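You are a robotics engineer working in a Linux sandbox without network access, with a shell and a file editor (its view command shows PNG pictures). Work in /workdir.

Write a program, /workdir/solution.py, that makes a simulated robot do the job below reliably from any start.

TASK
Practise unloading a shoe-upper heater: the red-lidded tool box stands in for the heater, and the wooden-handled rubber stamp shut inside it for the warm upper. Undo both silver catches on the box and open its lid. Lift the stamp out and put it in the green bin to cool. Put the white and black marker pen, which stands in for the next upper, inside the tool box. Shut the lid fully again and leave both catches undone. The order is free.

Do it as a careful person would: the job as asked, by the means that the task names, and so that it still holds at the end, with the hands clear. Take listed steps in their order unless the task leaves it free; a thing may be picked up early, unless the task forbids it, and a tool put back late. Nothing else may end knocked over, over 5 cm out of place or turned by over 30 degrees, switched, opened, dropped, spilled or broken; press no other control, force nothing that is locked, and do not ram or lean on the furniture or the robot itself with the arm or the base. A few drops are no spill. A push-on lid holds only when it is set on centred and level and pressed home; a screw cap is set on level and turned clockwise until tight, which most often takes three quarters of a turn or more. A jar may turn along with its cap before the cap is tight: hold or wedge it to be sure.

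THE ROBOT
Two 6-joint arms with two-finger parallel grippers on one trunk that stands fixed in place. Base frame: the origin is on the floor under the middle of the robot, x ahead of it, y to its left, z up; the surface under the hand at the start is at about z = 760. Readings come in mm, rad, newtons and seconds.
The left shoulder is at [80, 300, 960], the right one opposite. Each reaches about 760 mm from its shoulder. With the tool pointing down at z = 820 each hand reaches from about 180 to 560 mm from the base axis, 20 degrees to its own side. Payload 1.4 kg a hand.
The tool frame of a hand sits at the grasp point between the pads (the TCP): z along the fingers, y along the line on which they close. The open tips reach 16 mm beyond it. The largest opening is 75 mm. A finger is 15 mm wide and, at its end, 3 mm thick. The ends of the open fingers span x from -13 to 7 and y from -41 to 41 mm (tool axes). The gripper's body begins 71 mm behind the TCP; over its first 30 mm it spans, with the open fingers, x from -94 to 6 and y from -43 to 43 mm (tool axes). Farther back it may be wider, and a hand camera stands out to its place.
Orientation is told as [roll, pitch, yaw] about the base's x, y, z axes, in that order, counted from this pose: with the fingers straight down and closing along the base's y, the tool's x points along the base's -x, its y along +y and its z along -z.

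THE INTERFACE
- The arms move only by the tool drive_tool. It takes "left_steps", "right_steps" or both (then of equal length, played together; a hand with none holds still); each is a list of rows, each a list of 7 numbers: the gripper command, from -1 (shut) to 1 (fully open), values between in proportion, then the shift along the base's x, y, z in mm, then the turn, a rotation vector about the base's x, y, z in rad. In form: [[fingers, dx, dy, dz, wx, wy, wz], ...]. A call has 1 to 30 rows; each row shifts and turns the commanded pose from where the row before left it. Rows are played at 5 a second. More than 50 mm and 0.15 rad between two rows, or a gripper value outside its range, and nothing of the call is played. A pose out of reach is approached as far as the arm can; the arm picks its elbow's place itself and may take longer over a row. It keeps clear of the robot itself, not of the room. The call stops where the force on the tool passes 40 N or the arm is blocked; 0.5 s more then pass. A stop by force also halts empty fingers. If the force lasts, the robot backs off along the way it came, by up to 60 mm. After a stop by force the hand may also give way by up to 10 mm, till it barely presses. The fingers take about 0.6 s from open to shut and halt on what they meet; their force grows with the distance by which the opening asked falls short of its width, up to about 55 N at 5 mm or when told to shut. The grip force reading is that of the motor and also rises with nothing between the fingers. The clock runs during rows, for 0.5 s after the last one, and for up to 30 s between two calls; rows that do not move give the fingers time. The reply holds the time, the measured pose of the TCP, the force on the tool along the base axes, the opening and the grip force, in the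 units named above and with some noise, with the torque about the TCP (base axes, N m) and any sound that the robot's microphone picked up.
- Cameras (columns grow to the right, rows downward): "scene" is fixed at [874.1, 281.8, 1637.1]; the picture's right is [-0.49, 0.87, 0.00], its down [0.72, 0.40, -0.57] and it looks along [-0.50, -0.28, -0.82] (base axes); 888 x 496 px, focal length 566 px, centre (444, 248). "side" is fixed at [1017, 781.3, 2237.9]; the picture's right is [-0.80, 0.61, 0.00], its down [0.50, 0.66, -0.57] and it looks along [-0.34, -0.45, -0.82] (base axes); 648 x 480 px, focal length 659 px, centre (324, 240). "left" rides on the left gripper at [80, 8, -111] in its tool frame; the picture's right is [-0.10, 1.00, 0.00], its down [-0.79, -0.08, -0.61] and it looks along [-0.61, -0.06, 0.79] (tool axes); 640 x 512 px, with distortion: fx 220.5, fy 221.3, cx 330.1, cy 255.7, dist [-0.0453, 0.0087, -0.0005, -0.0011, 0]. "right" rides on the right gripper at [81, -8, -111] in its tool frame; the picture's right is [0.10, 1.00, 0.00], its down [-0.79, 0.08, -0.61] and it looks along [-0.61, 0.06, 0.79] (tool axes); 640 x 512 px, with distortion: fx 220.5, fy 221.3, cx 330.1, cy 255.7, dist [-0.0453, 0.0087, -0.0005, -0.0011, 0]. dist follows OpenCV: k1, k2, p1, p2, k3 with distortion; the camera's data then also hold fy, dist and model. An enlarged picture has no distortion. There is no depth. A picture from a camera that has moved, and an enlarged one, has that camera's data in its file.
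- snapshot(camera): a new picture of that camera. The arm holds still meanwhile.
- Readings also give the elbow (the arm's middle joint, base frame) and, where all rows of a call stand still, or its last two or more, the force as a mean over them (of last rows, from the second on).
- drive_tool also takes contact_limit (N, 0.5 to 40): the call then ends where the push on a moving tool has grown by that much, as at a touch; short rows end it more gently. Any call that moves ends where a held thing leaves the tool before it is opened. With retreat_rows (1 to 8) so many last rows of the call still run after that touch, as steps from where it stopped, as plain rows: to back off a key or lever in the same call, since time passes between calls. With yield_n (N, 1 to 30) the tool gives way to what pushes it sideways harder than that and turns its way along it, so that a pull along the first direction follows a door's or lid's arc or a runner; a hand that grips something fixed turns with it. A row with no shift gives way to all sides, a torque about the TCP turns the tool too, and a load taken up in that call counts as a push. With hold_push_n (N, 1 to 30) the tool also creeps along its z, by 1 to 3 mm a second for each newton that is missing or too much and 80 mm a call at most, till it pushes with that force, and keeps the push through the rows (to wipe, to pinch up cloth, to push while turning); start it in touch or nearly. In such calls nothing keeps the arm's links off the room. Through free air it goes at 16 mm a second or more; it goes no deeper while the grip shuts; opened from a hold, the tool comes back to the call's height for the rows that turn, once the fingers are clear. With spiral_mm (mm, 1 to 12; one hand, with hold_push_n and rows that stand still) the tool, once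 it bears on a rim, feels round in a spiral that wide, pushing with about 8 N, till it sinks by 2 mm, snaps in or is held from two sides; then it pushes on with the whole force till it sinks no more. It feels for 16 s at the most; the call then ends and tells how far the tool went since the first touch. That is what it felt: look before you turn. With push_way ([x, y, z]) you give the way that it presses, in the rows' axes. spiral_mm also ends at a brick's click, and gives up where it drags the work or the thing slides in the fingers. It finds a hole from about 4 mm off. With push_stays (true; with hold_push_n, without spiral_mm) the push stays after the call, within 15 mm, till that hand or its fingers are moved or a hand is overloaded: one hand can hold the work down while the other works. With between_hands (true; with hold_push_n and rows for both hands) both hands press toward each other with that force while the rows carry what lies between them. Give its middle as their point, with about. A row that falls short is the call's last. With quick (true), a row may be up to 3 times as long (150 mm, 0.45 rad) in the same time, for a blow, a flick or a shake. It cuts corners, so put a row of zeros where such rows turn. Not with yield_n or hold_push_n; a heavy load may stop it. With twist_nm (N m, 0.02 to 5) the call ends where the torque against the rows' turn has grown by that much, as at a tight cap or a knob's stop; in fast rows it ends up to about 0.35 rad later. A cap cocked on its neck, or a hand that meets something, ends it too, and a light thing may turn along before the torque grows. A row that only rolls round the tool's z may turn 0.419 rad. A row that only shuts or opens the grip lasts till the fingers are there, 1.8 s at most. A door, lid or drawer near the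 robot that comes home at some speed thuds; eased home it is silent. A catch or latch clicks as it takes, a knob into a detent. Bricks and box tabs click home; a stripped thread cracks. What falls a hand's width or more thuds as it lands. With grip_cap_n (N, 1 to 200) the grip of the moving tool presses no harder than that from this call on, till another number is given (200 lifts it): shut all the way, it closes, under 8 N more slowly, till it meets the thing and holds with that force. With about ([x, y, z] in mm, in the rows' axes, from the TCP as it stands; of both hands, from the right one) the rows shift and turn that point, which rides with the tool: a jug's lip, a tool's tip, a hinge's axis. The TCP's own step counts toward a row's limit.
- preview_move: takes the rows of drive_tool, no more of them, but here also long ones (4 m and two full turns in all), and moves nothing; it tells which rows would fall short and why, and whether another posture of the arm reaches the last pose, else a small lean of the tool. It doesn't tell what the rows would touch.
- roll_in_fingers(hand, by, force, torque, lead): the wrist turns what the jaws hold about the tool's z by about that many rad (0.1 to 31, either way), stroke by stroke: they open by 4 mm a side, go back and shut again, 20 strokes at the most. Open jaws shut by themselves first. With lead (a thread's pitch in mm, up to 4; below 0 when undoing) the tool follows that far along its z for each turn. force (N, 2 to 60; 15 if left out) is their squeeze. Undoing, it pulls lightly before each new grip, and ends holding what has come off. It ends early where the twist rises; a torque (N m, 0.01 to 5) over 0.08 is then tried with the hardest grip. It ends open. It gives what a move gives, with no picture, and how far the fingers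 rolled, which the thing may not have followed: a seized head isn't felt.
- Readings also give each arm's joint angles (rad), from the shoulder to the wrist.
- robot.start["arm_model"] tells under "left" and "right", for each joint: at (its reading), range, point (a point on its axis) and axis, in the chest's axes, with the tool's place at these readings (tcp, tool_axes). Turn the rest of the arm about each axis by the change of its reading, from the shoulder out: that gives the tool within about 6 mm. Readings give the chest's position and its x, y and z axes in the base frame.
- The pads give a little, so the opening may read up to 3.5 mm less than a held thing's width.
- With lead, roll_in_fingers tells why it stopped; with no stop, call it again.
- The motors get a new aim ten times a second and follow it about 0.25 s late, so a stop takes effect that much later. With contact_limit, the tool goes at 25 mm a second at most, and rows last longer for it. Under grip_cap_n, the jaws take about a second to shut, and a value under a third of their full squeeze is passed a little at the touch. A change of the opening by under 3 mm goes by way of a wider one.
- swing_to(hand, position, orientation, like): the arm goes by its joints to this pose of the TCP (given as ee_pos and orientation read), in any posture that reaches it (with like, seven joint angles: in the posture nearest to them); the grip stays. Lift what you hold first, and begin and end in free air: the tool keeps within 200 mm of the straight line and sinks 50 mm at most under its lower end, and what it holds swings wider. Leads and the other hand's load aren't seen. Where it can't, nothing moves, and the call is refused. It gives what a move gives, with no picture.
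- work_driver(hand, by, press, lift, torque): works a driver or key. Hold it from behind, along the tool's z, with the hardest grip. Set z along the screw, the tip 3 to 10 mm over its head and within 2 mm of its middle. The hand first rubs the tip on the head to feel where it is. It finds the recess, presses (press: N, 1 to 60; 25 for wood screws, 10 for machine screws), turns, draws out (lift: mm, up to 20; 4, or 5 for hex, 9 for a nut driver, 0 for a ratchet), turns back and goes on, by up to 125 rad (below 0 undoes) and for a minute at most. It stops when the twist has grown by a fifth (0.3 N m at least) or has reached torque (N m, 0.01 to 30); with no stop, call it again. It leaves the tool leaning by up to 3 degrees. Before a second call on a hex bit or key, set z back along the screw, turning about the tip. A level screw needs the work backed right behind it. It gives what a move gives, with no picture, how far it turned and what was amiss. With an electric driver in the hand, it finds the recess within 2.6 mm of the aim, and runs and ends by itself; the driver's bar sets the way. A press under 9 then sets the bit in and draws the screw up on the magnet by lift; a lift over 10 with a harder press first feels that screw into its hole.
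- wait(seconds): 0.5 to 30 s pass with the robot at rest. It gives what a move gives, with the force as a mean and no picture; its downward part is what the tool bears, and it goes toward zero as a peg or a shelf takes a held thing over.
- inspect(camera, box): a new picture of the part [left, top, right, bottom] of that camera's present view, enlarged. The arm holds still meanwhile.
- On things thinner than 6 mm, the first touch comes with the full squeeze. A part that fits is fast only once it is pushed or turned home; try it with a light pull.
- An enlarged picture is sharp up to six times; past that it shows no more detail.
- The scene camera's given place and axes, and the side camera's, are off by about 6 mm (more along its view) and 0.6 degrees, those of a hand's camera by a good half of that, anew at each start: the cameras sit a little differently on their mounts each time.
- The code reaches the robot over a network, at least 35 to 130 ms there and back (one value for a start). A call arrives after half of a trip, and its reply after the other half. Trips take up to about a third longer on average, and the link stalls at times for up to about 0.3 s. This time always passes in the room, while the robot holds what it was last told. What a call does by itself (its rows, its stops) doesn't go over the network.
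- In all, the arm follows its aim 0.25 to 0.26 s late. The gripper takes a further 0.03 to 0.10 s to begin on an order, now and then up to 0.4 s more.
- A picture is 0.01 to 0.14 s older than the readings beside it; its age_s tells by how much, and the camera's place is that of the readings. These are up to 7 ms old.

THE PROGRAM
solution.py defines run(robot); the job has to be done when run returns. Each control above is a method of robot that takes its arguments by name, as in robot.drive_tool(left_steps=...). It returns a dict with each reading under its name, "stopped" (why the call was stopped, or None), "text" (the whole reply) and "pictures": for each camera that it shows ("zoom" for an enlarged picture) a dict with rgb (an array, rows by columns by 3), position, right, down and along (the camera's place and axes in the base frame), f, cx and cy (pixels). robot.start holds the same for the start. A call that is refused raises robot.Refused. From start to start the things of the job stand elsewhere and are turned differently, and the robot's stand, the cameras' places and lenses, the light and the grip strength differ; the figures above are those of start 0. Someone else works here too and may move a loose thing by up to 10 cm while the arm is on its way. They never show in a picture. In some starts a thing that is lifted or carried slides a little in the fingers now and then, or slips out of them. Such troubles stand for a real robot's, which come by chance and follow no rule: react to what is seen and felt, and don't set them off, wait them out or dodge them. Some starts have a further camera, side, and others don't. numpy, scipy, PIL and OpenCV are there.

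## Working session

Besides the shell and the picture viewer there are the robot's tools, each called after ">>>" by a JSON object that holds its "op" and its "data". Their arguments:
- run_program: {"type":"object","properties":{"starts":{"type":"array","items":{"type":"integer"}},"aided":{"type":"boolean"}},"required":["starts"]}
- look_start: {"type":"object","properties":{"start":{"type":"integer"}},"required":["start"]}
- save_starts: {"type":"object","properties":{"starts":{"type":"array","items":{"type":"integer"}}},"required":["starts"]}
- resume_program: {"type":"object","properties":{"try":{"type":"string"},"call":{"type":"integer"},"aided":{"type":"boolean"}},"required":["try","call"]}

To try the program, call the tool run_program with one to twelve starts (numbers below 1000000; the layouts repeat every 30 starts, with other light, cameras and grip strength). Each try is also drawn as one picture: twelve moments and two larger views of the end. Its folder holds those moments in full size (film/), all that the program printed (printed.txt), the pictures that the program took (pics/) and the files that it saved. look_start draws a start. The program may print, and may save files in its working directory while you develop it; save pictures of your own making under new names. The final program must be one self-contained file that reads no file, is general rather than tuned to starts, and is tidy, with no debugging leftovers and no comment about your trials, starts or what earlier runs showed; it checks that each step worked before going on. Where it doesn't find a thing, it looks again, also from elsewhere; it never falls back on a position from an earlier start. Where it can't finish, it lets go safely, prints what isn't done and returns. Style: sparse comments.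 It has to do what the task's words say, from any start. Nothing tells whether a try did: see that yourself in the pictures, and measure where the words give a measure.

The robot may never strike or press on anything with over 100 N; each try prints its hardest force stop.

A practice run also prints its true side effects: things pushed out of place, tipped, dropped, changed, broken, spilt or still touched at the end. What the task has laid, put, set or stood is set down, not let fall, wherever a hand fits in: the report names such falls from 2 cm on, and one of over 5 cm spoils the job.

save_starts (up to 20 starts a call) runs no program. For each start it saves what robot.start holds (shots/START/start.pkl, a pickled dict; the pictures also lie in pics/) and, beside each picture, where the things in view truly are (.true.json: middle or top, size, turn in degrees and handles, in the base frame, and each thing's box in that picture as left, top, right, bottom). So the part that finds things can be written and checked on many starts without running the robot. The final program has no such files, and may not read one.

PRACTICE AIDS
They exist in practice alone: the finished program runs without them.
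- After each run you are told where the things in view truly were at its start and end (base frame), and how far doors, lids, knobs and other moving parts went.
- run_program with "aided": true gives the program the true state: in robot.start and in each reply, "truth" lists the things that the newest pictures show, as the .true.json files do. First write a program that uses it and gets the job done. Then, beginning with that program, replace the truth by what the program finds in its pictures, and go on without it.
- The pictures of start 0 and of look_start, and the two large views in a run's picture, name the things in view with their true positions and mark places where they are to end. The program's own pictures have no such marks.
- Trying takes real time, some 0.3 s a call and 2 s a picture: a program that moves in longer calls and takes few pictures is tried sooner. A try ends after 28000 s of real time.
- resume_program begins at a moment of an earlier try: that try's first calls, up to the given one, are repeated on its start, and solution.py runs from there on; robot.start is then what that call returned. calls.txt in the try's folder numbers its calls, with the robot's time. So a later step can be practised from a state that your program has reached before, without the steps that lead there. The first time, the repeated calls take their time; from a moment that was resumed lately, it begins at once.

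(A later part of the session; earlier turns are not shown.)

```bash
cd /workdir && ls . src tools runs && cat src/kin.py src/cam.py
```

```text
.:
mk.sh
pics
runs
shots
solution.py
src
src_v0
start0
tools
v

runs:
003_start4
004_start0
005_start0
006_start0
007_start0
008_start0
008_start13
008_start19
008_start27

src:
belief.py
boxmodel.py
cam.py
coll.py
dev.py
kin.py

tools:
common.py
dims.py
ekf_test.py
errm.py
fit0.py
fitall.py
fits.pkl
lag.py
mount.py
prod.py
sheet.py
import numpy as np
from scipy.spatial.transform import Rotation

SIDE = {"left": 1.0, "right": -1.0}
UPPER_ARM, FOREARM, FOREARM_BEND, WRIST_LINK = 264.0, 252.2, 0.2402, 74.0
WRIST_IN_TOOL = np.array([-44.0, 0.0, -166.3])
JOINT_LOW = np.array([-2.583, -1.536, 0.035, -1.536, 0.035, -2.059])
JOINT_HIGH = np.array([3.019, 2.059, 3.054, 1.536, 3.107, 2.059])
UP = np.array([0.0, 0.0, 1.0])


def unit(v):
    v = np.asarray(v, float)
    return v / np.maximum(np.linalg.norm(v, axis=-1, keepdims=True), 1e-9)


def turn(rotvec):
    return Rotation.from_rotvec(rotvec).as_matrix()


def turn_of(R):
    return Rotation.from_matrix(R).as_rotvec()


def pose(R=np.eye(3), p=np.zeros(3)):
    R, p = np.asarray(R, float), np.asarray(p, float)
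    T = np.zeros(np.broadcast_shapes(R.shape[:-2], p.shape[:-1]) + (4, 4))
    T[..., :3, :3], T[..., :3, 3], T[..., 3, 3] = R, p, 1
    return T


def inverse(T):
    R = np.swapaxes(T[..., :3, :3], -1, -2)
    return pose(R, -(R @ T[..., :3, 3:])[..., 0])


def apply(T, points):
    return np.asarray(points, float) @ T[:3, :3].T + T[:3, 3]


def shifted(T, by):
    return pose(T[..., :3, :3], T[..., :3, 3] + by)


def axes(z, y):
    """Tool axes with the fingers along z, closing as nearly as possible along y."""
    z = unit(z)
    x = unit(np.cross(y, z))
    return np.stack(np.broadcast_arrays(x, np.cross(z, x), z), -1)


def arm_root(hand):
    return np.array([60.0, 300.0 * SIDE[hand], 960.0])


def arm_frames(hand, q):
    """Poses of the upper arm, forearm, wrist link and tool, each with z along the link."""
    q = np.asarray(q, float)
    s = SIDE[hand]
    az = -s * q[..., 0]
    zero = np.zeros_like(az)
    out = np.stack([np.cos(az), np.sin(az), zero], -1)
    across = np.stack([-np.sin(az), np.cos(az), zero], -1)

    def link(angle):
        sin, cos = np.sin(angle)[..., None], np.cos(angle)[..., None]
        return np.stack([cos * out - sin * UP, across, sin * out + cos * UP], -1)

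    upper = link(q[..., 1])
    fore = link(q[..., 1] + q[..., 2] - FOREARM_BEND)
    wrist = link(q[..., 1] + q[..., 2] + q[..., 3])
    shoulder = arm_root(hand) + 20 * out
    elbow = shoulder + UPPER_ARM * upper[..., 2]
    centre = elbow + FOREARM * fore[..., 2] + WRIST_LINK * wrist[..., 2]
    yaw, roll = (s * (q[..., 4] - np.pi / 2))[..., None], (-s * q[..., 5])[..., None]
    z = np.cos(yaw) * wrist[..., 2] + np.sin(yaw) * across
    y0 = np.cos(yaw) * across - np.sin(yaw) * wrist[..., 2]
    x = np.cos(roll) * wrist[..., 0] + np.sin(roll) * y0
    tool = np.stack([x, np.cross(z, x), z], -1)
    return (pose(upper, shoulder), pose(fore, elbow), pose(wrist, centre),
            pose(tool, centre - tool @ WRIST_IN_TOOL))


def tool_pose(hand, q):
    return arm_frames(hand, q)[3]


def joints_for(hand, T):
    """Elbow-up joint angles for tool poses, and how far (rad) they keep from any limit."""
    s = SIDE[hand]
    R = T[..., :3, :3]
    centre = T[..., :3, 3] + R @ WRIST_IN_TOOL - arm_root(hand)
    az = np.arctan2(centre[..., 1], centre[..., 0])
    zero = np.zeros_like(az)
    out = np.stack([np.cos(az), np.sin(az), zero], -1)
    across = np.stack([-np.sin(az), np.cos(az), zero], -1)
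    z = R[..., 2]
    pitch = np.arctan2((z * out).sum(-1), z[..., 2])
    pitch = np.where(pitch < -1.0, pitch + 2 * np.pi, pitch)
    yaw = np.arcsin(np.clip((z * across).sum(-1), -1, 1))
    x0 = np.cos(pitch)[..., None] * out - np.sin(pitch)[..., None] * UP
    roll = np.arctan2((R[..., 0] * np.cross(z, x0)).sum(-1), (R[..., 0] * x0).sum(-1))
    radius = np.hypot(centre[..., 0], centre[..., 1])
    r = radius - 20 - WRIST_LINK * np.sin(pitch)
    h = centre[..., 2] - WRIST_LINK * np.cos(pitch)
    cos = (r * r + h * h - UPPER_ARM ** 2 - FOREARM ** 2) / (2 * UPPER_ARM * FOREARM)
    bend = np.arccos(np.clip(cos, -1, 1))
    lift = np.arctan2(r, h) - np.arctan2(FOREARM * np.sin(bend), UPPER_ARM + FOREARM * np.cos(bend))
    elbow = bend + FOREARM_BEND
    q = np.stack([-s * az, lift, elbow, pitch - lift - elbow, np.pi / 2 + s * yaw, -s * roll], -1)
    slack = np.minimum(q - JOINT_LOW, JOINT_HIGH - q).min(-1)
    slack = np.minimum(slack, np.where(cos > 1, -0.25 - (cos - 1), bend - 0.25))
    return q, np.minimum(slack, (radius - 60) / 200)
import cv2
from scipy import ndimage


class View:
    """A picture with its lens and the camera's pose T."""

    def __init__(self, picture):
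        self.rgb = np.ascontiguousarray(np.asarray(picture["rgb"])[..., :3])
        self.soft = cv2.GaussianBlur(self.rgb.astype(np.float32), (0, 0), 0.8)
        self.hidden = np.zeros(self.rgb.shape[:2], np.float32)
        self.size = np.array(self.rgb.shape[1::-1])
        self.focal = np.array([picture["f"], picture.get("fy", picture["f"])], float)
        self.centre = np.array([picture["cx"], picture["cy"]], float) - 0.5
        self.dist = np.array(picture.get("dist", np.zeros(5)), float)
        R = np.stack([picture[k] for k in ("right", "down", "along")], 1)
        self.T = pose(turn(turn_of(R)), picture["position"])

    @property
    def eye(self):
        return self.T[:3, 3]

    def pixels_of(self, local):
        depth = np.maximum(local[..., 2], 1e-3)
        x, y = local[..., 0] / depth, local[..., 1] / depth
        shrink = np.minimum(1, 3.0 / np.maximum(np.hypot(x, y), 1e-9))
        x, y = x * shrink, y * shrink
        k1, k2, p1, p2 = self.dist[:4]
        rr = x * x + y * y
        gain = 1 + k1 * rr + k2 * rr * rr
        bent = np.stack([x * gain + 2 * p1 * x * y + p2 * (rr + 2 * x * x),
                         y * gain + 2 * p2 * x * y + p1 * (rr + 2 * y * y)], -1)
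        return bent * self.focal + self.centre

    def project(self, points):
        return self.pixels_of((np.asarray(points, float) - self.eye) @ self.T[:3, :3])

    def shows(self, pixels, border=0):
        inside = ((pixels >= border) & (pixels <= self.size - 1 - border)).all(-1)
        return inside & (self.sample(pixels, self.hidden) < 0.5)

    def rays(self, pixels):
        flat = ((np.asarray(pixels, float) - self.centre) / self.focal).reshape(-1, 1, 2)
        xy = cv2.undistortPoints(flat, np.eye(3), self.dist)[:, 0]
        return unit(np.c_[xy, np.ones(len(xy))]) @ self.T[:3, :3].T

    def on_plane(self, pixels, z):
        rays = self.rays(pixels)
        return self.eye + rays * ((z - self.eye[2]) / np.minimum(rays[:, 2:], -1e-3))

    def sample(self, pixels, image=None):
        image = self.soft if image is None else image
        where = [pixels[..., 1], pixels[..., 0]]
        if image.ndim == 2:
            return ndimage.map_coordinates(image, where, order=1, mode="nearest")
        return np.stack([self.sample(pixels, image[..., c]) for c in range(image.shape[2])], -1)


def ramp(x, low, high):
    return np.clip((x - low) / (high - low), 0, 1)


def redness(rgb):
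    r, g, b = np.moveaxis(rgb, -1, 0)
    return ramp((r - g - 0.7 * np.maximum(g - b, 0)) / (r + 12), 0.10, 0.22)


def woodness(rgb):
    r, g, b = np.moveaxis(rgb, -1, 0)
    return ramp((np.minimum(r, g) - b) / (r + 12), 0.06, 0.2) * (1 - redness(rgb)) * (1 - greenness(rgb))


def greenness(rgb):
    r, g, b = np.moveaxis(rgb, -1, 0)
    return ramp((g - np.maximum(r, b)) / (g + 12), 0.10, 0.2)


def darkness(rgb):
    top = rgb.max(-1)
    return ramp(top, 125, 85) * ramp((top - rgb.min(-1)) / (top + 12), 0.36, 0.22)
```

```bash
cd /workdir && cat src/boxmodel.py src/coll.py src/belief.py
```

```text
# The tool box's frame: on the bench under its middle, x to its right, y to its hinge.
TABLE_Z = 760.0
BOX_HALF = np.array([200.0, 104.0])
RIM_Z, LID_TOP = 123.3, 180.0
HINGE = np.array([0.0, 106.0, 124.0])
LID_OPEN = np.radians(105)
CATCH_X = (-112.0, 112.0)
CATCH_PIVOT = np.array([0.0, -106.0, 99.0])
LID_EDGE, BODY_EDGE, PAD_EDGE, HAND_EDGE = range(4)
EDGE_WEIGHT = np.array([1.0, 0.4, 1.0, 1.0])


def hinged(pivot, angle):
    R = turn([angle, 0, 0])
    return pose(R, pivot - R @ pivot)


def lid_pose(angle):
    return hinged(HINGE, -angle)


def rounded_outline(half, radius, counts, z):
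    arcs = []
    for k, corner in enumerate([(1, 1), (-1, 1), (-1, -1), (1, -1)]):
        a = (k + np.linspace(0, 1, 6)) * np.pi / 2
        arcs.append(np.c_[np.cos(a), np.sin(a)] * radius + (np.asarray(half) - radius) * corner)
    ring = np.vstack([np.vstack([arcs[k], np.linspace(arcs[k][-1], arcs[(k + 1) % 4][0], counts[k % 2])[1:-1]])
                      for k in range(4)])
    return np.c_[ring, np.full(len(ring), z)]


def shell(profile):
    return np.array([rounded_outline(BOX_HALF - inset, max(15.4 - inset, 2), (40, 20), z) for inset, z in profile])


LID_SHELL = shell([(2.3 * t, RIM_Z + t * (LID_TOP - 14 - RIM_Z)) for t in np.arange(6) / 6]
                  + [(16.3 - 14 * np.cos(a), LID_TOP - 14 + 14 * np.sin(a)) for a in np.linspace(0, np.pi / 2, 6)])
BODY_SHELL = shell([(8.1 * (1 - t), RIM_Z * t - 1) for t in np.linspace(0, 1, 13)])
LID_PADS = [rounded_outline([41.1, 65.5], 8, (7, 11), 178.9) + [x, 0, 0] for x in (-139.8, 139.8)]


def outline_of(mesh, eye, underside):
    """Segments along which the visible side of a shell ends."""
    ahead = np.roll(mesh, -1, 1)
    normal = np.cross(ahead[:-1] - mesh[:-1], mesh[1:] - mesh[:-1])
    seen = (normal * (eye - mesh[:-1])).sum(-1) > 0
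    n = mesh.shape[1]
    capped = np.vstack([np.full(n, underside and eye[2] < mesh[0, 0, 2]), seen, np.full(n, eye[2] > mesh[-1, 0, 2])])
    i, j = np.nonzero(capped[1:] != capped[:-1])
    flip = capped[i + 1, j][:, None]
    a, b = np.where(flip, mesh[i, j], ahead[i, j]), np.where(flip, ahead[i, j], mesh[i, j])
    i, j = np.nonzero(seen != np.roll(seen, 1, 1))
    flip = seen[i, j][:, None]
    return (np.vstack([a, np.where(flip, mesh[i + 1, j], mesh[i, j])]),
            np.vstack([b, np.where(flip, mesh[i, j], mesh[i + 1, j])]))


def crosses(eye, points, low, high, beyond=1.0):
    """Whether the lines of sight to points pass through an upright block."""
    way = points - eye
    way = np.where(np.abs(way) < 1e-6, 1e-6, way)
    t0, t1 = (np.asarray(low) - eye) / way, (np.asarray(high) - eye) / way
    enter, leave = np.minimum(t0, t1).max(-1), np.maximum(t0, t1).min(-1)
    return (enter < leave) & (leave > 0) & (enter < beyond)


def box_edges(eye, angle):
    """The box's edges that show from eye, as segments with the inside on their left."""
    L = lid_pose(angle)
    lid_eye = apply(inverse(L), eye)
    handle = [-90, -15, 180], [90, 15, 215]
    a, b = outline_of(LID_SHELL, lid_eye, angle > 0.05)
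    keep = ~crosses(lid_eye, a, *handle, 9) & ~crosses(lid_eye, a, [-45, -116, 121], [45, -104.5, 137], 9)
    parts = [(apply(L, a[keep]), apply(L, b[keep]), LID_EDGE)]
    if lid_eye[2] > LID_TOP + 40:
        for pad in LID_PADS:
            keep = ~crosses(lid_eye, pad, *handle)
            parts.append((apply(L, pad[keep]), apply(L, np.roll(pad, -1, 0)[keep]), PAD_EDGE))
    a, b = outline_of(BODY_SHELL, eye, False)
    keep = ~crosses(lid_eye, apply(inverse(L), (a + b) / 2), [-203, -107, 121], [203, 107, 180])
    parts.append((a[keep], b[keep], BODY_EDGE))
    a, b = (np.vstack([part[k] for part in parts]) for k in (0, 1))
    kind = np.concatenate([np.full(len(part[0]), part[2]) for part in parts])
    middle = (a + b) / 2
    keep = (np.linalg.norm(b - a, axis=1) > 5) & ~crosses(eye, middle, [-186, -90, 3], [186, 90, 100])
    keep &= ~crosses(eye, middle, [-193, -101, 100], [193, 101, 121], 0.95)
    for x in CATCH_X:
        keep &= ~crosses(eye, middle, [x - 25, -132, 90], [x + 25, -104.5, 148], 9)
        for y in (-101, 101):
            keep &= ~crosses(eye, middle, [1.3 * x - 25, y - 7, -3], [1.3 * x + 25, y + 7, 110], 1.05)
    return a[keep], b[keep], kind[keep]


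def match_edges(view, a, b, kind, reach):
    """Searches across segments, given in the camera's frame, for the edge that each should show."""
    middle = view.pixels_of((a + b) / 2)
    along = unit(view.pixels_of(b) - view.pixels_of(a))
    outward = np.c_[-along[:, 1], along[:, 0]]
    steps = np.arange(-reach - 4, reach + 5)
    line = middle[:, None] + steps[:, None] * outward[:, None]
    rgb = sum(view.sample(line + k * along[:, None]) for k in (-1.5, 0, 1.5)) / 3
    inner, outer = (rgb[:, :-8] + rgb[:, 1:-7]) / 2, (rgb[:, 8:] + rgb[:, 7:-1]) / 2
    fits = np.choose(kind[:, None], [
        redness(inner) * (1 - redness(outer)),
        darkness(inner) * woodness(outer),
        redness(outer) * ramp(outer[..., 0] - inner[..., 0], 5, 15) * ramp(inner[..., 0] / (outer[..., 0] + 1), 0.55, 0.7),
        ramp(outer.max(-1) / (inner.max(-1) + 8), 1.0, 1.5) * ramp(np.ptp(inner, axis=-1), 45, 25)])
    slope = np.linalg.norm(rgb[:, 2:] - rgb[:, :-2], axis=-1)
    score = fits * slope[:, 3:-3] ** 0.5 * view.shows(line[:, 4:-4], 4) * np.exp(-(steps[4:-4] / reach) ** 2 / 2)
    score *= (slope[:, 3:-3] >= slope[:, 2:-4]) & (slope[:, 3:-3] >= slope[:, 4:-2])
    rows, best = np.arange(len(a)), score.argmax(1)
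    left, peak, right = (slope[rows, best + k] for k in (2, 3, 4))
    offset = steps[best + 4] + np.clip((right - left) / np.maximum(4 * peak - 2 * left - 2 * right, 1e-3), -0.5, 0.5)
    shown = view.shows(middle, 4) & (a[:, 2] > 20) & (b[:, 2] > 20)
    found = shown & (fits[rows, best] > 0.35) & (score[rows, best] > 0.6)
    return middle + offset[:, None] * outward, outward, found, shown


def nudge(x):
    return pose(turn(x[3:6]), x[:3])


def nudge_of(T):
    return np.r_[T[:3, 3], turn_of(T[:3, :3])]


def slopes(function, x, step=1e-4):
    value = function(x)
    return value, np.stack([(function(x + e) - value) / step for e in np.eye(len(x)) * step], 1)


def fit_edges(view, edges, placed, prior, first_reach):
    """Robust fit of parameters x, zero-mean with covariance prior, to the edges in a picture.

    edges(x) gives the model's segments, placed(x, points, kind) their place in the camera's frame.
    Returns x, its information matrix, the number of edges that fit and their share of those in view.
    """
    stiffness = np.linalg.inv(prior)
    x = np.zeros(len(prior))
    for reach in [r for r in (60, 45, 30, 20, 12, 8, 5, 4, 3) if r <= first_reach]:
        a, b, kind = edges(x)
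        pixels, outward, found, shown = match_edges(view, placed(x, a, kind), placed(x, b, kind), kind, reach)
        if found.sum() < 10:
            return x, 0 * prior, 0, 0.0
        middle, kind, pixels, outward = (a + b)[found] / 2, kind[found], pixels[found], outward[found]
        for k in range(4):
            miss, J = slopes(lambda x: ((view.pixels_of(placed(x, middle, kind)) - pixels) * outward).sum(1), x)
            scale = max(reach / (2 + 1.5 * k), 0.7)
            weight = EDGE_WEIGHT[kind] / (1 + (miss / scale) ** 2) ** 2 / (4 * scale ** 2)
            information = J.T @ (J * weight[:, None])
            x = x - np.linalg.solve(information + stiffness, J.T @ (weight * miss) + stiffness @ x)
    good = int((np.abs(miss) < 1.5).sum())
    return x, information, good, good / shown.sum()
FINGER_BALLS = np.array([
    [3, 1.5, 12, 4], [2, 2, 2, 5], [-8, 2, 0, 5], [1, 3, -12, 6], [-11, 3, -12, 6], [-23, 3, -14, 6],
    [-2, 7, -28, 9], [-20, 7, -28, 9], [-38, 7, -30, 9], [-5, 12, -48, 12], [-30, 12, -50, 12],
    [-55, 12, -50, 12], [-80, 12, -61, 12], [-5, 14, -62, 12]], float)
HAND_BALLS = np.array(
    [[x, y, -76, 14] for x in (-82, -57, -32, -7) for y in (-32, 0, 32)]
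    + [[-44, 0, z, 32] for z in (-105, -135, -166)] + [[-85, 0, -105, 17]]
    + [[x, 0, -119, 10] for x in (5, 25, 45, 65)] + [[88, 0, -120, 22]], float)
WRIST_BALLS = np.array([[-40, 0, 0, 35], [-62, 0, 0, 38], [-45, 0, -40, 34], [0, 0, -74, 44]], float)
FOREARM_BALLS = np.array([[0, 0, 0, 48], [-45, 0, 45, 42], [-38, 0, 90, 36], [-28, 0, 130, 34],
                          [-19, 0, 170, 34], [-9, 0, 210, 36]], float)
UPPER_BALLS = np.array([[0, 0, z, 38] for z in (110, 160, 210)], float)
FINGERS = 2 * len(FINGER_BALLS)
BOOM = slice(len(HAND_BALLS) - 5, len(HAND_BALLS))


def arm_balls(hand, q, opening, load=None):
    """Centres and radii of balls that cover the arm: fingers first, then what they hold."""
    upper, fore, wrist, tool = arm_frames(hand, q)
    finger = FINGER_BALLS + [0, opening / 2, 0, 0]
    in_tool = [finger, finger * [1, -1, 1, 1]] + ([] if load is None else [load]) + [HAND_BALLS]
    parts = [(tool, np.vstack(in_tool)), (wrist, WRIST_BALLS), (fore, FOREARM_BALLS), (upper, UPPER_BALLS)]
    centres = [balls[:, :3] @ np.swapaxes(T[..., :3, :3], -1, -2) + T[..., None, :3, 3] for T, balls in parts]
    return np.concatenate(centres, -2), np.concatenate([balls[:, 3] for _, balls in parts])


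def block(T, low, high):
    low, high = np.array(low, float), np.array(high, float)
    return inverse(T @ pose(p=(low + high) / 2)), (high - low) / 2


def distance_to(blocks, points):
    flat = points.reshape(-1, 3)
    nearest = np.full(len(flat), np.inf)
    for into, half in blocks:
        x, y, z = np.abs(into[:3, :3] @ flat.T + into[:3, 3:]) - half[:, None]
        outside = np.sqrt(np.maximum(x, 0) ** 2 + np.maximum(y, 0) ** 2 + np.maximum(z, 0) ** 2)
        nearest = np.minimum(nearest, outside + np.minimum(np.maximum(np.maximum(x, y), z), 0))
    return nearest.reshape(points.shape[:-1])


def hide_arm(view, centres, radii):
    """Marks in a view what an arm covers."""
    local = apply(inverse(view.T), centres)
    pixels = view.pixels_of(local)
    sizes = radii * view.focal[0] / np.maximum(local[:, 2], 1) + 4
    ahead = local[:, 2] > radii + 35
    ahead[FINGERS + BOOM.start:FINGERS + BOOM.stop] &= np.linalg.norm(local[FINGERS + BOOM.stop - 1]) > 50
    for (u, v), size in zip(pixels[ahead], sizes[ahead]):
        cv2.circle(view.hidden, (int(u), int(v)), int(size), 1.0, -1)
    for finger in np.split(np.arange(FINGERS), 2):
        if ahead[finger].all():
            cv2.fillConvexPoly(view.hidden, cv2.convexHull(np.int32(pixels[finger])), 1.0)
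CAMERA_MOUNT = {"left": nudge([80.4, 7.7, -110.9, -0.4965, -0.5473, 1.602]),
                "right": nudge([80.7, -7.8, -110.4, -0.534, -0.4838, 1.4155])}
# The open left gripper's outline as its own camera sees it, in the tool frame; the right is its mirror image.
GRIPPER_OUTLINE = [
    [[6.6, -62.4, -60.6], [6.1, -62.9, -53.4], [7.4, -45.0, -15.4], [6.3, -43.6, -4.9], [6.8, -40.2, 12.5]],
    [[5.7, -40.9, 15.5], [5.8, -37.8, 15.8]],
    [[3.5, -37.6, 15.6], [-6.4, -37.3, 13.9], [-47.9, -37.4, -45.2]],
    [[-38.8, 37.4, -34.8], [-5.8, 36.9, 12.6], [4.6, 37.3, 14.5]],
    [[5.9, 37.9, 15.8], [5.3, 40.8, 15.6]],
    [[6.8, 40.1, 11.9], [6.4, 43.4, -5.3], [7.9, 44.4, -15.1], [6.8, 59.9, -49.4], [6.4, 60.6, -69.3]],
    [[-0.3, -19.0, -70.5], [0.0, 0.5, -70.7]],
    [[0.4, 5.4, -59.7], [0.3, 26.4, -59.7]],
    [[-36.7, -27.7, -101.9], [-36.7, -27.7, -92.2]],
    [[-36.8, 27.4, -93.1], [-36.8, 27.4, -102.4]]]


def gripper_edges(hand):
    pieces = [np.linspace(p, q, int(np.clip(np.linalg.norm(np.subtract(q, p)) / 3, 2, 8)) + 1)
              for line in GRIPPER_OUTLINE for p, q in zip(line, line[1:])]
    a, b = np.vstack([p[1:] for p in pieces]), np.vstack([p[:-1] for p in pieces])
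    if hand == "right":
        a, b = b * [1, -1, 1], a * [1, -1, 1]
    return a, b, np.full(len(a), HAND_EDGE)


class Belief:
    """Kalman filter over the box's place, its lid's angle and the errors of arms and cameras."""

    PLAY = np.array([1.8, 1.8, 1.8, 0.005, 0.005, 0.005])

    def __init__(self):
        spreads = {"box": [15, 15, 0.06], "lid": [0.002]}
        for camera in ("scene", "side"):
            spreads[camera] = [4, 4, 7, 0.007, 0.007, 0.007]
        for hand in SIDE:
            spreads[hand, "joints"] = np.radians([0.8, 0.9, 0.9, 2.2, 1.8, 3.5])
            spreads[hand, "root"] = [3, 3, 2]
            spreads[hand, "mount"] = [2.5, 2.5, 4.5, 0.004, 0.004, 0.004]
            spreads[hand, "play"] = self.PLAY
        ends = np.cumsum([len(s) for s in spreads.values()])
        self.part = {key: slice(end - len(s), end) for (key, s), end in zip(spreads.items(), ends)}
        self.x = np.zeros(ends[-1])
        self.P = np.diag(np.concatenate(list(spreads.values())) ** 2.0)
        self.seen_at = {hand: np.zeros(6) for hand in SIDE}

    def box_at(self, x):
        bx, by, yaw = x[self.part["box"]]
        return pose(turn([0, 0, yaw]), [bx, by, TABLE_Z])

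    @property
    def box(self):
        return self.box_at(self.x)

    @property
    def lid(self):
        return self.x[self.part["lid"]][0]

    def reset(self, key, value, spread):
        part = self.part[key]
        self.x[part] = value
        self.P[part, :] = self.P[:, part] = 0
        self.loosen(key, spread)

    def loosen(self, key, spread):
        self.P[self.part[key], self.part[key]] += np.diag(np.square(spread))

    def likeness(self, hand, q):
        return 0.9 * np.exp(-np.sum((q - self.seen_at[hand]) ** 2, axis=-1) / 0.8)

    def tool(self, hand, q, x=None, play=None):
        """Where the tool truly is when the joints read q."""
        x = self.x if x is None else x
        play = self.likeness(hand, q) if play is None else play
        T = shifted(tool_pose(hand, q + x[self.part[hand, "joints"]]), x[self.part[hand, "root"]])
        return T @ nudge(play * x[self.part[hand, "play"]])

    def reading_for(self, hand, T):
        """The joint readings at which the tool truly is at T."""
        offsets = self.x[self.part[hand, "joints"]]
        T = shifted(T, -self.x[self.part[hand, "root"]])
        play = self.likeness(hand, joints_for(hand, T)[0] - offsets) * self.x[self.part[hand, "play"]]
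        return joints_for(hand, T @ inverse(nudge(play)))[0] - offsets

    def absorb(self, G, change, information):
        S = G @ self.P @ G.T
        gain = self.P @ G.T
        self.x = self.x + gain @ np.linalg.solve(S, change)
        self.P = self.P - gain @ np.linalg.solve(information @ S + np.eye(len(S)), information) @ gain.T
        self.P = (self.P + self.P.T) / 2

    def see_gripper(self, hand, view):
        part = self.part[hand, "mount"]
        edges = gripper_edges(hand)
        change, information, _, share = fit_edges(
            view, lambda x: edges,
            lambda x, points, kind: apply(inverse(CAMERA_MOUNT[hand] @ nudge(self.x[part] + x)), points),
            self.P[part, part], 20)
        if share > 0.7:
            self.absorb(np.eye(len(self.x))[part], change, information)
        return share > 0.7

    def camera_model(self, camera, view, q):
        """The camera's pose as a function of the state."""
        if camera not in SIDE:
            given = view.T
            return lambda x: given @ nudge(x[self.part[camera]])
        part, keep = self.part[camera, "play"], self.likeness(camera, q)
        self.x[part] *= keep
        self.P[part, :] *= keep
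        self.P[:, part] *= keep
        self.loosen((camera, "play"), self.PLAY * np.sqrt(1 - keep ** 2))
        self.seen_at[camera] = q
        return lambda x: self.tool(camera, q, x, 1.0) @ CAMERA_MOUNT[camera] @ nudge(x[self.part[camera, "mount"]])

    def see_box(self, camera_at, view):
        start, lid = inverse(self.box) @ camera_at(self.x), self.lid
        _, G = slopes(lambda x: np.r_[nudge_of(inverse(self.box_at(x) @ start) @ camera_at(x)), x[self.part["lid"]]],
                      self.x)
        prior = G @ self.P @ G.T

        def placed(x, points, kind):
            points = np.where(kind[:, None] == BODY_EDGE, points, apply(lid_pose(x[6]), points))
            return apply(inverse(start @ nudge(x)), points)

        fits = [fit_edges(view, lambda x: box_edges((start @ nudge(x))[:3, 3], lid + x[6]), placed, prior, reach)
                for reach in (12, 45)]
        change, information, count, share = max(fits, key=lambda fit: fit[2])
        surprise = change @ np.linalg.solve(prior, change)
        good = count >= 25 and share >= 0.5 and (surprise < 60 or share > 0.7)
        note(f"   fit n={count} share={share:.2f} surprise={surprise:.0f} d={change[:3].round(1)} {np.degrees(change[3:]).round(1)}")
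        if good:
            self.absorb(G, change, information)
        return good


def plan_view(view, image, low, high, z, cell):
    """An image resampled on a level grid (rows along y), and where the picture shows that grid."""
    x, y = np.meshgrid(np.arange(low[0], high[0], cell), np.arange(low[1], high[1], cell))
    pixels = view.project(np.stack([x, y, np.full(x.shape, z)], -1))
    return view.sample(pixels, image), view.shows(pixels)


def find_box(views):
    """x, y and yaw of the largest lid-shaped red patch, with its front toward the robot."""
    low, high, cell = np.array([0.0, -800.0]), np.array([1200.0, 800.0]), 8.0
    evidence = 0
    for view in views:
        red, shown = plan_view(view, redness(view.soft), low, high, TABLE_Z + 160, cell)
        evidence = evidence + (2 * red - 1) * shown
    x, y = np.meshgrid(*[np.arange(-36, 37) * cell] * 2)
    best = (0.0, None)
    for yaw in np.radians(np.arange(0, 180, 2.5)):
        along, across = x * np.cos(yaw) + y * np.sin(yaw), y * np.cos(yaw) - x * np.sin(yaw)
        out = np.maximum(np.abs(along) - BOX_HALF[0], np.abs(across) - BOX_HALF[1])
        kernel = np.clip(-out / 10, -1, 1) * (out < 35)
        score = cv2.filter2D(np.float32(evidence), -1, np.float32(kernel / np.abs(kernel).sum()))
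        row, col = np.unravel_index(score.argmax(), score.shape)
        if score[row, col] > best[0]:
            place = low + cell * np.array([col, row])
            away = place @ [-np.sin(yaw), np.cos(yaw)] > 0
            best = (score[row, col], np.r_[place, yaw if away else yaw - np.pi])
    return best[1] if best[0] > 0.35 * len(views) else None
```

```bash
cd /workdir && cat mk.sh src/dev.py tools/common.py tools/prod.py tools/ekf_test.py tools/sheet.py; tail -60 solution.py
```

```text
#!/bin/bash
cd /workdir; cat src/kin.py src/cam.py src/boxmodel.py src/coll.py src/dev.py - > solution.py
np.set_printoptions(precision=1,suppress=True,linewidth=170)
def rd(r,h):
    return pose(Rotation.from_euler('xyz',r[h+'_orientation']).as_matrix()@np.diag([-1.,1,-1]),r[h+'_ee_pos'])
def dproj(c,P):
    d=np.array(P,float)-c['position']
    z=d@c['along']
    return np.array([c['cx']+c['f']*(d@c['right'])/z,c['cy']+c['f']*(d@c['down'])/z]),z
class Dev:
    def __init__(s,robot):
        s.robot=robot; s.r=robot.start; s.cmd={h:rd(s.r,h) for h in SIDE}; s.g={h:1 for h in SIDE}
        s.T={}
        s.cams={}
        for c in ['scene','side']:
            o=robot.snapshot(camera=c); s.cams[c]=o['pictures'][c]; s.upd(o)
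        if 'tool box' in s.T:
            a=np.radians(s.T['tool box']['yaw']); R=turn([0,0,a])
            p=np.array(s.T['tool box lid']['pivot'])-106.0*R[:,1]; p[2]=760
            s.B=pose(R,p)
    def upd(s,o):
        for t in o.get('truth',[]): s.T[t['name']]=t
    def state(s):
        s.upd(s.robot.snapshot(camera='side'))
        print('   state',[s.T[n]['now'] for n in ['left tool box catch','right tool box catch','tool box lid']],s.T['tool box']['centre'],s.T['tool box']['yaw'])
    def path(s,h,Ts,g=None,quiet=False,**kw):
        if g is not None: s.g[h]=g
        rows=[];c=s.cmd[h]
        for T in Ts:
            rows.append([s.g[h],*(T[:3,3]-c[:3,3]),*turn_of(T[:3,:3]@c[:3,:3].T)]); c=T
        for i in range(0,len(rows),30):
            s.r=s.robot.drive_tool(**{h+'_steps':[[float(x) for x in r] for r in rows[i:i+30]]},**kw); s.upd(s.r)
            if s.r['stopped']: break
        M=rd(s.r,h); Bi=inverse(s.B)
        if not quiet: print(h[0],s.r['time_s'],'at',apply(Bi,M[:3,3]),'lag',Bi[:3,:3]@(M[:3,3]-c[:3,3]),np.degrees(turn_of(M[:3,:3]@c[:3,:3].T)),'F',Bi[:3,:3]@s.r[h+'_wrist_force'],'op',s.r[h+'_opening'],s.r['stopped'] or '',[ (k,s.r[k]) for k in s.r if 'sound' in k or 'heard' in k] or '')
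        s.cmd[h]=M if s.r['stopped'] else c
    def joint(s,h,T,g=None,**kw):
        q0,_=joints_for(h,s.cmd[h]); q1,sl=joints_for(h,T)
        if sl<0: print('unreach',sl,q1)
        Ts=tool_pose(h,np.linspace(q0,q1,50))
        L=np.linalg.norm(np.diff(Ts[:,:3,3],axis=0),axis=1).max()*49
        A=np.linalg.norm(turn_of(Ts[1:,:3,:3]@np.swapaxes(Ts[:-1,:3,:3],1,2)),axis=1).max()*49
        n=int(max(L/35,A/0.13))+1
        s.path(h,tool_pose(h,np.linspace(q0,q1,n+1)[1:]),g,**kw)
    def line(s,h,T,step=20,g=None,**kw):
        c=s.cmd[h]; w=turn_of(T[:3,:3]@c[:3,:3].T); d=T[:3,3]-c[:3,3]
        n=int(max(np.linalg.norm(d)/step,np.linalg.norm(w)/0.13))+1
        s.path(h,[pose(turn(w*k/n)@c[:3,:3],c[:3,3]+d*k/n) for k in range(1,n+1)],g,**kw)
    def grip(s,h,g,n=4,**kw): s.path(h,[s.cmd[h]]*n,g,**kw)
    def zoom(s,cam,P,r):
        c=s.cams[cam]; H,W=c['rgb'].shape[:2]
        p,z=dproj(c,P); h=r*c['f']/z; w=h*W/H
        o=s.robot.inspect(camera=cam,box=[int(max(0,p[0]-w)),int(max(0,p[1]-h)),int(min(W,p[0]+w)),int(min(H,p[1]+h))]); s.upd(o)
    def snap(s,c): s.upd(s.robot.snapshot(camera=c))
import pickle, json, glob, numpy as np, cv2
def load(s):
    d=pickle.load(open(f'/workdir/shots/{s}/start.pkl','rb'))
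    T={}
    for f in sorted(glob.glob(f'/workdir/shots/{s}/pics/*.true.json')):
        for t in json.load(open(f))['things']:
            T.setdefault(t['name'],t)
    return d,T
def tile(ims,cols,size=None):
    if size is None: size=(max(i.shape[1] for i in ims),max(i.shape[0] for i in ims))
    rows=(len(ims)+cols-1)//cols
    out=np.zeros((rows*size[1],cols*size[0],3),np.uint8)
    for k,i in enumerate(ims):
        sc=min(size[0]/i.shape[1],size[1]/i.shape[0])
        if abs(sc-1)>1e-3: i=cv2.resize(i,(int(i.shape[1]*sc),int(i.shape[0]*sc)),interpolation=cv2.INTER_AREA if sc<1 else cv2.INTER_CUBIC)
        r,c=divmod(k,cols)
        out[r*size[1]:r*size[1]+i.shape[0],c*size[0]:c*size[0]+i.shape[1]]=i
    return out
def save(p,rgb): cv2.imwrite(p,np.ascontiguousarray(rgb[...,::-1]))
import sys; sys.path.insert(0,'/workdir/src')
from kin import *
np.set_printoptions(precision=2,suppress=True,linewidth=170)
def pic(f):
    f=f.replace('.png','')
    c={k:(np.array(v) if isinstance(v,list) else v) for k,v in json.load(open(f+'.json')).items()}
    c['rgb']=np.ascontiguousarray(cv2.imread(f+'.png')[...,::-1]); return c
def prj(c,P):
    d=np.atleast_2d(np.array(P,float))-c['position']; z=d@c['along']
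    x,y=d@c['right']/z,d@c['down']/z
    if 'dist' in c:
        k=c['dist']; r=x*x+y*y; g=1+k[0]*r+k[1]*r*r
        x,y=x*g+2*k[2]*x*y+k[3]*(r+2*x*x),y*g+k[2]*(r+2*y*y)+2*k[3]*x*y
    return np.stack([c['cx']+c['f']*x,c['cy']+c.get('fy',c['f'])*y],1)
def poly(im,c,P,col,closed=False):
    cv2.polylines(im,[np.round((prj(c,P)-0.5)*16).astype(np.int32)],closed,col,1,cv2.LINE_AA,4)
def txt(im,c,P,s,col=(255,255,0)):
    cv2.putText(im,s,tuple(int(v) for v in prj(c,P)[0]),0,0.4,col,1)
def trueB(T):
    a=np.radians(T['tool box']['yaw']); R=turn([0,0,a])
    p=np.array(T['tool box lid']['pivot'])-106.0*R[:,1]; p[2]=760
    return pose(R,p)
def rect(c,B,o,a,b,na,nb,sc):
    A,Bb=np.meshgrid(np.arange(int(na*sc))/sc,np.arange(int(nb*sc))/sc)
    P=np.array(o)+A.reshape(-1,1)*np.array(a)+Bb.reshape(-1,1)*np.array(b)
    p=(prj(c,apply(B,P))-0.5).reshape(A.shape+(2,)).astype(np.float32)
    return cv2.remap(c['rgb'],p[...,0],p[...,1],cv2.INTER_CUBIC)
from common import *
def note(*a): 
    if VERB[0]: print(*a)
VERB=[0]
for m in ['cam','boxmodel','coll','belief']: exec(compile(open(f'/workdir/src/{m}.py').read(),m,'exec'))
def calib(s):
    B,log=pickle.load(open(f'/workdir/runs/008_start{s}/log.pkl','rb'))
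    return B@pose(p=[0,-3.5,0]),log
def Q(r,h): return np.delete(r[h+'_joint angles'],2)
from prod import *
def see(b,cam,p,r,grip=False):
    v=View(p)
    if grip: g=b.see_gripper(cam,v)
    m=b.camera_model(cam,v,Q(r,cam) if cam in SIDE else None); v.T=m(b.x)
    for h in SIDE: hide_arm(v,*arm_balls(h,joints_for(h,b.tool(h,Q(r,h)))[0],r[h+'_opening']))
    ok=b.see_box(m,v); v.T=m(b.x); return v,ok
if __name__=='__main__':
  for s in (0,13,19,27):
    d,T=load(s); B,log=calib(s); b=Belief()
    b.reset('box',find_box([View(d['pictures']['scene'])]),[15,15,.06])
    see(b,'scene',d['pictures']['scene'],d)
    for h in SIDE: see(b,h,d['pictures'][h],d,True)
    E={'left':[],'right':[]}
    for h,r,p,_,_ in log:
        t0=(inverse(b.box)@b.tool(h,Q(r,h)))[:3,3]; v,ok=see(b,h,p,r); t1=(inverse(b.box)@b.tool(h,Q(r,h),play=1))[:3,3]
        E[h].append(np.linalg.norm(t1-t0) if ok else -1)
    for h in SIDE: print(s,h,np.array2string(np.array(E[h]),precision=1),np.degrees(b.x[b.part[h,'joints']]),b.x[b.part[h,'root']],b.tool(h,Q(d,h))[:3,3]-d[h+'_ee_pos'])
    print('box err',nudge_of(inverse(B)@b.box))
import sys
from common import *
run,pat=sys.argv[1],sys.argv[2]
cols=int(sys.argv[3]) if len(sys.argv)>3 else 3
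w=int(sys.argv[4]) if len(sys.argv)>4 else 500
sl=eval('np.s_['+sys.argv[5]+']') if len(sys.argv)>5 else np.s_[:]
d=glob.glob(f'/workdir/runs/{int(run):03d}_*')[0]
fs=list(np.array(sorted(glob.glob(d+'/'+pat)))[sl])
ims=[]
for f in fs:
    im=np.ascontiguousarray(cv2.imread(f)[...,::-1]); cv2.putText(im,f.split('/')[-1][:-4],(5,25),0,0.8,(255,255,0),2); ims.append(im)
h=int(w*max(i.shape[0]/i.shape[1] for i in ims))
save('/workdir/v/a.png',tile(ims,cols,(w,h))); print(len(fs))
        if g is not None: s.g[h]=g
        rows=[];c=s.cmd[h]
        for T in Ts:
            rows.append([s.g[h],*(T[:3,3]-c[:3,3]),*turn_of(T[:3,:3]@c[:3,:3].T)]); c=T
        for i in range(0,len(rows),30):
            s.r=s.robot.drive_tool(**{h+'_steps':[[float(x) for x in r] for r in rows[i:i+30]]},**kw); s.upd(s.r)
            if s.r['stopped']: break
        M=rd(s.r,h); Bi=inverse(s.B)
        if not quiet: print(h[0],s.r['time_s'],'at',apply(Bi,M[:3,3]),'lag',Bi[:3,:3]@(M[:3,3]-c[:3,3]),np.degrees(turn_of(M[:3,:3]@c[:3,:3].T)),'F',Bi[:3,:3]@s.r[h+'_wrist_force'],'op',s.r[h+'_opening'],s.r['stopped'] or '',[ (k,s.r[k]) for k in s.r if 'sound' in k or 'heard' in k] or '')
        s.cmd[h]=M if s.r['stopped'] else c
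    def joint(s,h,T,g=None,**kw):
        q0,_=joints_for(h,s.cmd[h]); q1,sl=joints_for(h,T)
        if sl<0: print('unreach',sl,q1)
        Ts=tool_pose(h,np.linspace(q0,q1,50))
        L=np.linalg.norm(np.diff(Ts[:,:3,3],axis=0),axis=1).max()*49
        A=np.linalg.norm(turn_of(Ts[1:,:3,:3]@np.swapaxes(Ts[:-1,:3,:3],1,2)),axis=1).max()*49
        n=int(max(L/35,A/0.13))+1
        s.path(h,tool_pose(h,np.linspace(q0,q1,n+1)[1:]),g,**kw)
    def line(s,h,T,step=20,g=None,**kw):
        c=s.cmd[h]; w=turn_of(T[:3,:3]@c[:3,:3].T); d=T[:3,3]-c[:3,3]
        n=int(max(np.linalg.norm(d)/step,np.linalg.norm(w)/0.13))+1
        s.path(h,[pose(turn(w*k/n)@c[:3,:3],c[:3,3]+d*k/n) for k in range(1,n+1)],g,**kw)
    def grip(s,h,g,n=4,**kw): s.path(h,[s.cmd[h]]*n,g,**kw)
    def zoom(s,cam,P,r):
        c=s.cams[cam]; H,W=c['rgb'].shape[:2]
        p,z=dproj(c,P); h=r*c['f']/z; w=h*W/H
        o=s.robot.inspect(camera=cam,box=[int(max(0,p[0]-w)),int(max(0,p[1]-h)),int(min(W,p[0]+w)),int(min(H,p[1]+h))]); s.upd(o)
    def snap(s,c): s.upd(s.robot.snapshot(camera=c))
import pickle
def run(robot):
    d=Dev(robot); B=d.B; rng=np.random.default_rng(int(robot.start['pictures']['scene']['position'][0]*10))
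    obs=[block(B,[-205,-135,0],[205,110,215]),block(B,[-900,-150,-50],[560,900,90]),block(B,[290,300,0],[560,560,410]),block(pose(),[-70,-450,700],[185,450,872]),block(pose(),[-90,-40,700],[0,40,1900])]
    log=[]
    for h in SIDE:
        other='left' if h=='right' else 'right'
        d.line(h,shifted(d.cmd[h],[-30,0,100]),30,quiet=True)
    for h in SIDE:
        other='left' if h=='right' else 'right'
        oc,orad=arm_balls(other,joints_for(other,d.cmd[other])[0],75)
        def clear(q):
            c,r=arm_balls(h,q,75)
            return np.minimum((distance_to(obs,c)-r).min(-1),(np.linalg.norm(c[...,None,:]-oc[-20:],axis=-1)-orad[-20:]-r[:,None]).min((-1,-2))-50)
        M=inverse(rd(robot.start,h))@View(robot.start['pictures'][h]).T
        q=rng.uniform([-0.4,-0.3,0.6,-1.4,0.6,-1.9],[1.2,1.5,2.8,1.4,2.5,1.9],(20000,6))
        T=tool_pose(h,q); C=T@M
        loc=(inverse(C)@np.r_[apply(B,[0,0,130]),1])[:,:3]; dist=np.linalg.norm(loc,axis=1); u=loc/dist[:,None]
        p=q[:,1:4].sum(1)
        q=q[(dist>230)&(dist<480)&(u[:,2]>0.85)&(u[:,1]<0.05)&(p>1.3)&(p<3.3)]
        q=q[clear(q)>45]
        home=joints_for(h,d.cmd[h])[0]; cur=home; n=0; hist=[home]
        for q1 in q:
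            if np.abs(q1-cur).max()>2.0 or clear(np.linspace(cur,q1,20)[2:]).min()<35: continue
            d.joint(h,tool_pose(h,q1),quiet=True); cur=q1; hist.append(q1)
            if d.r['stopped']: print('stop',d.r['stopped']); break
            d.path(h,[d.cmd[h]],quiet=True)
            o=robot.snapshot(camera=h)
            log.append((h,{k:v for k,v in d.r.items() if k not in('truth','text')},o['pictures'][h],q1,hist[-2])); n+=1
            if n>=22 and clear(np.linspace(cur,home,20)[:-2]).min()>30: d.joint(h,tool_pose(h,home),quiet=True); break
        print(h,len(q),n)
    pickle.dump((B,log),open('log.pkl','wb'))
```

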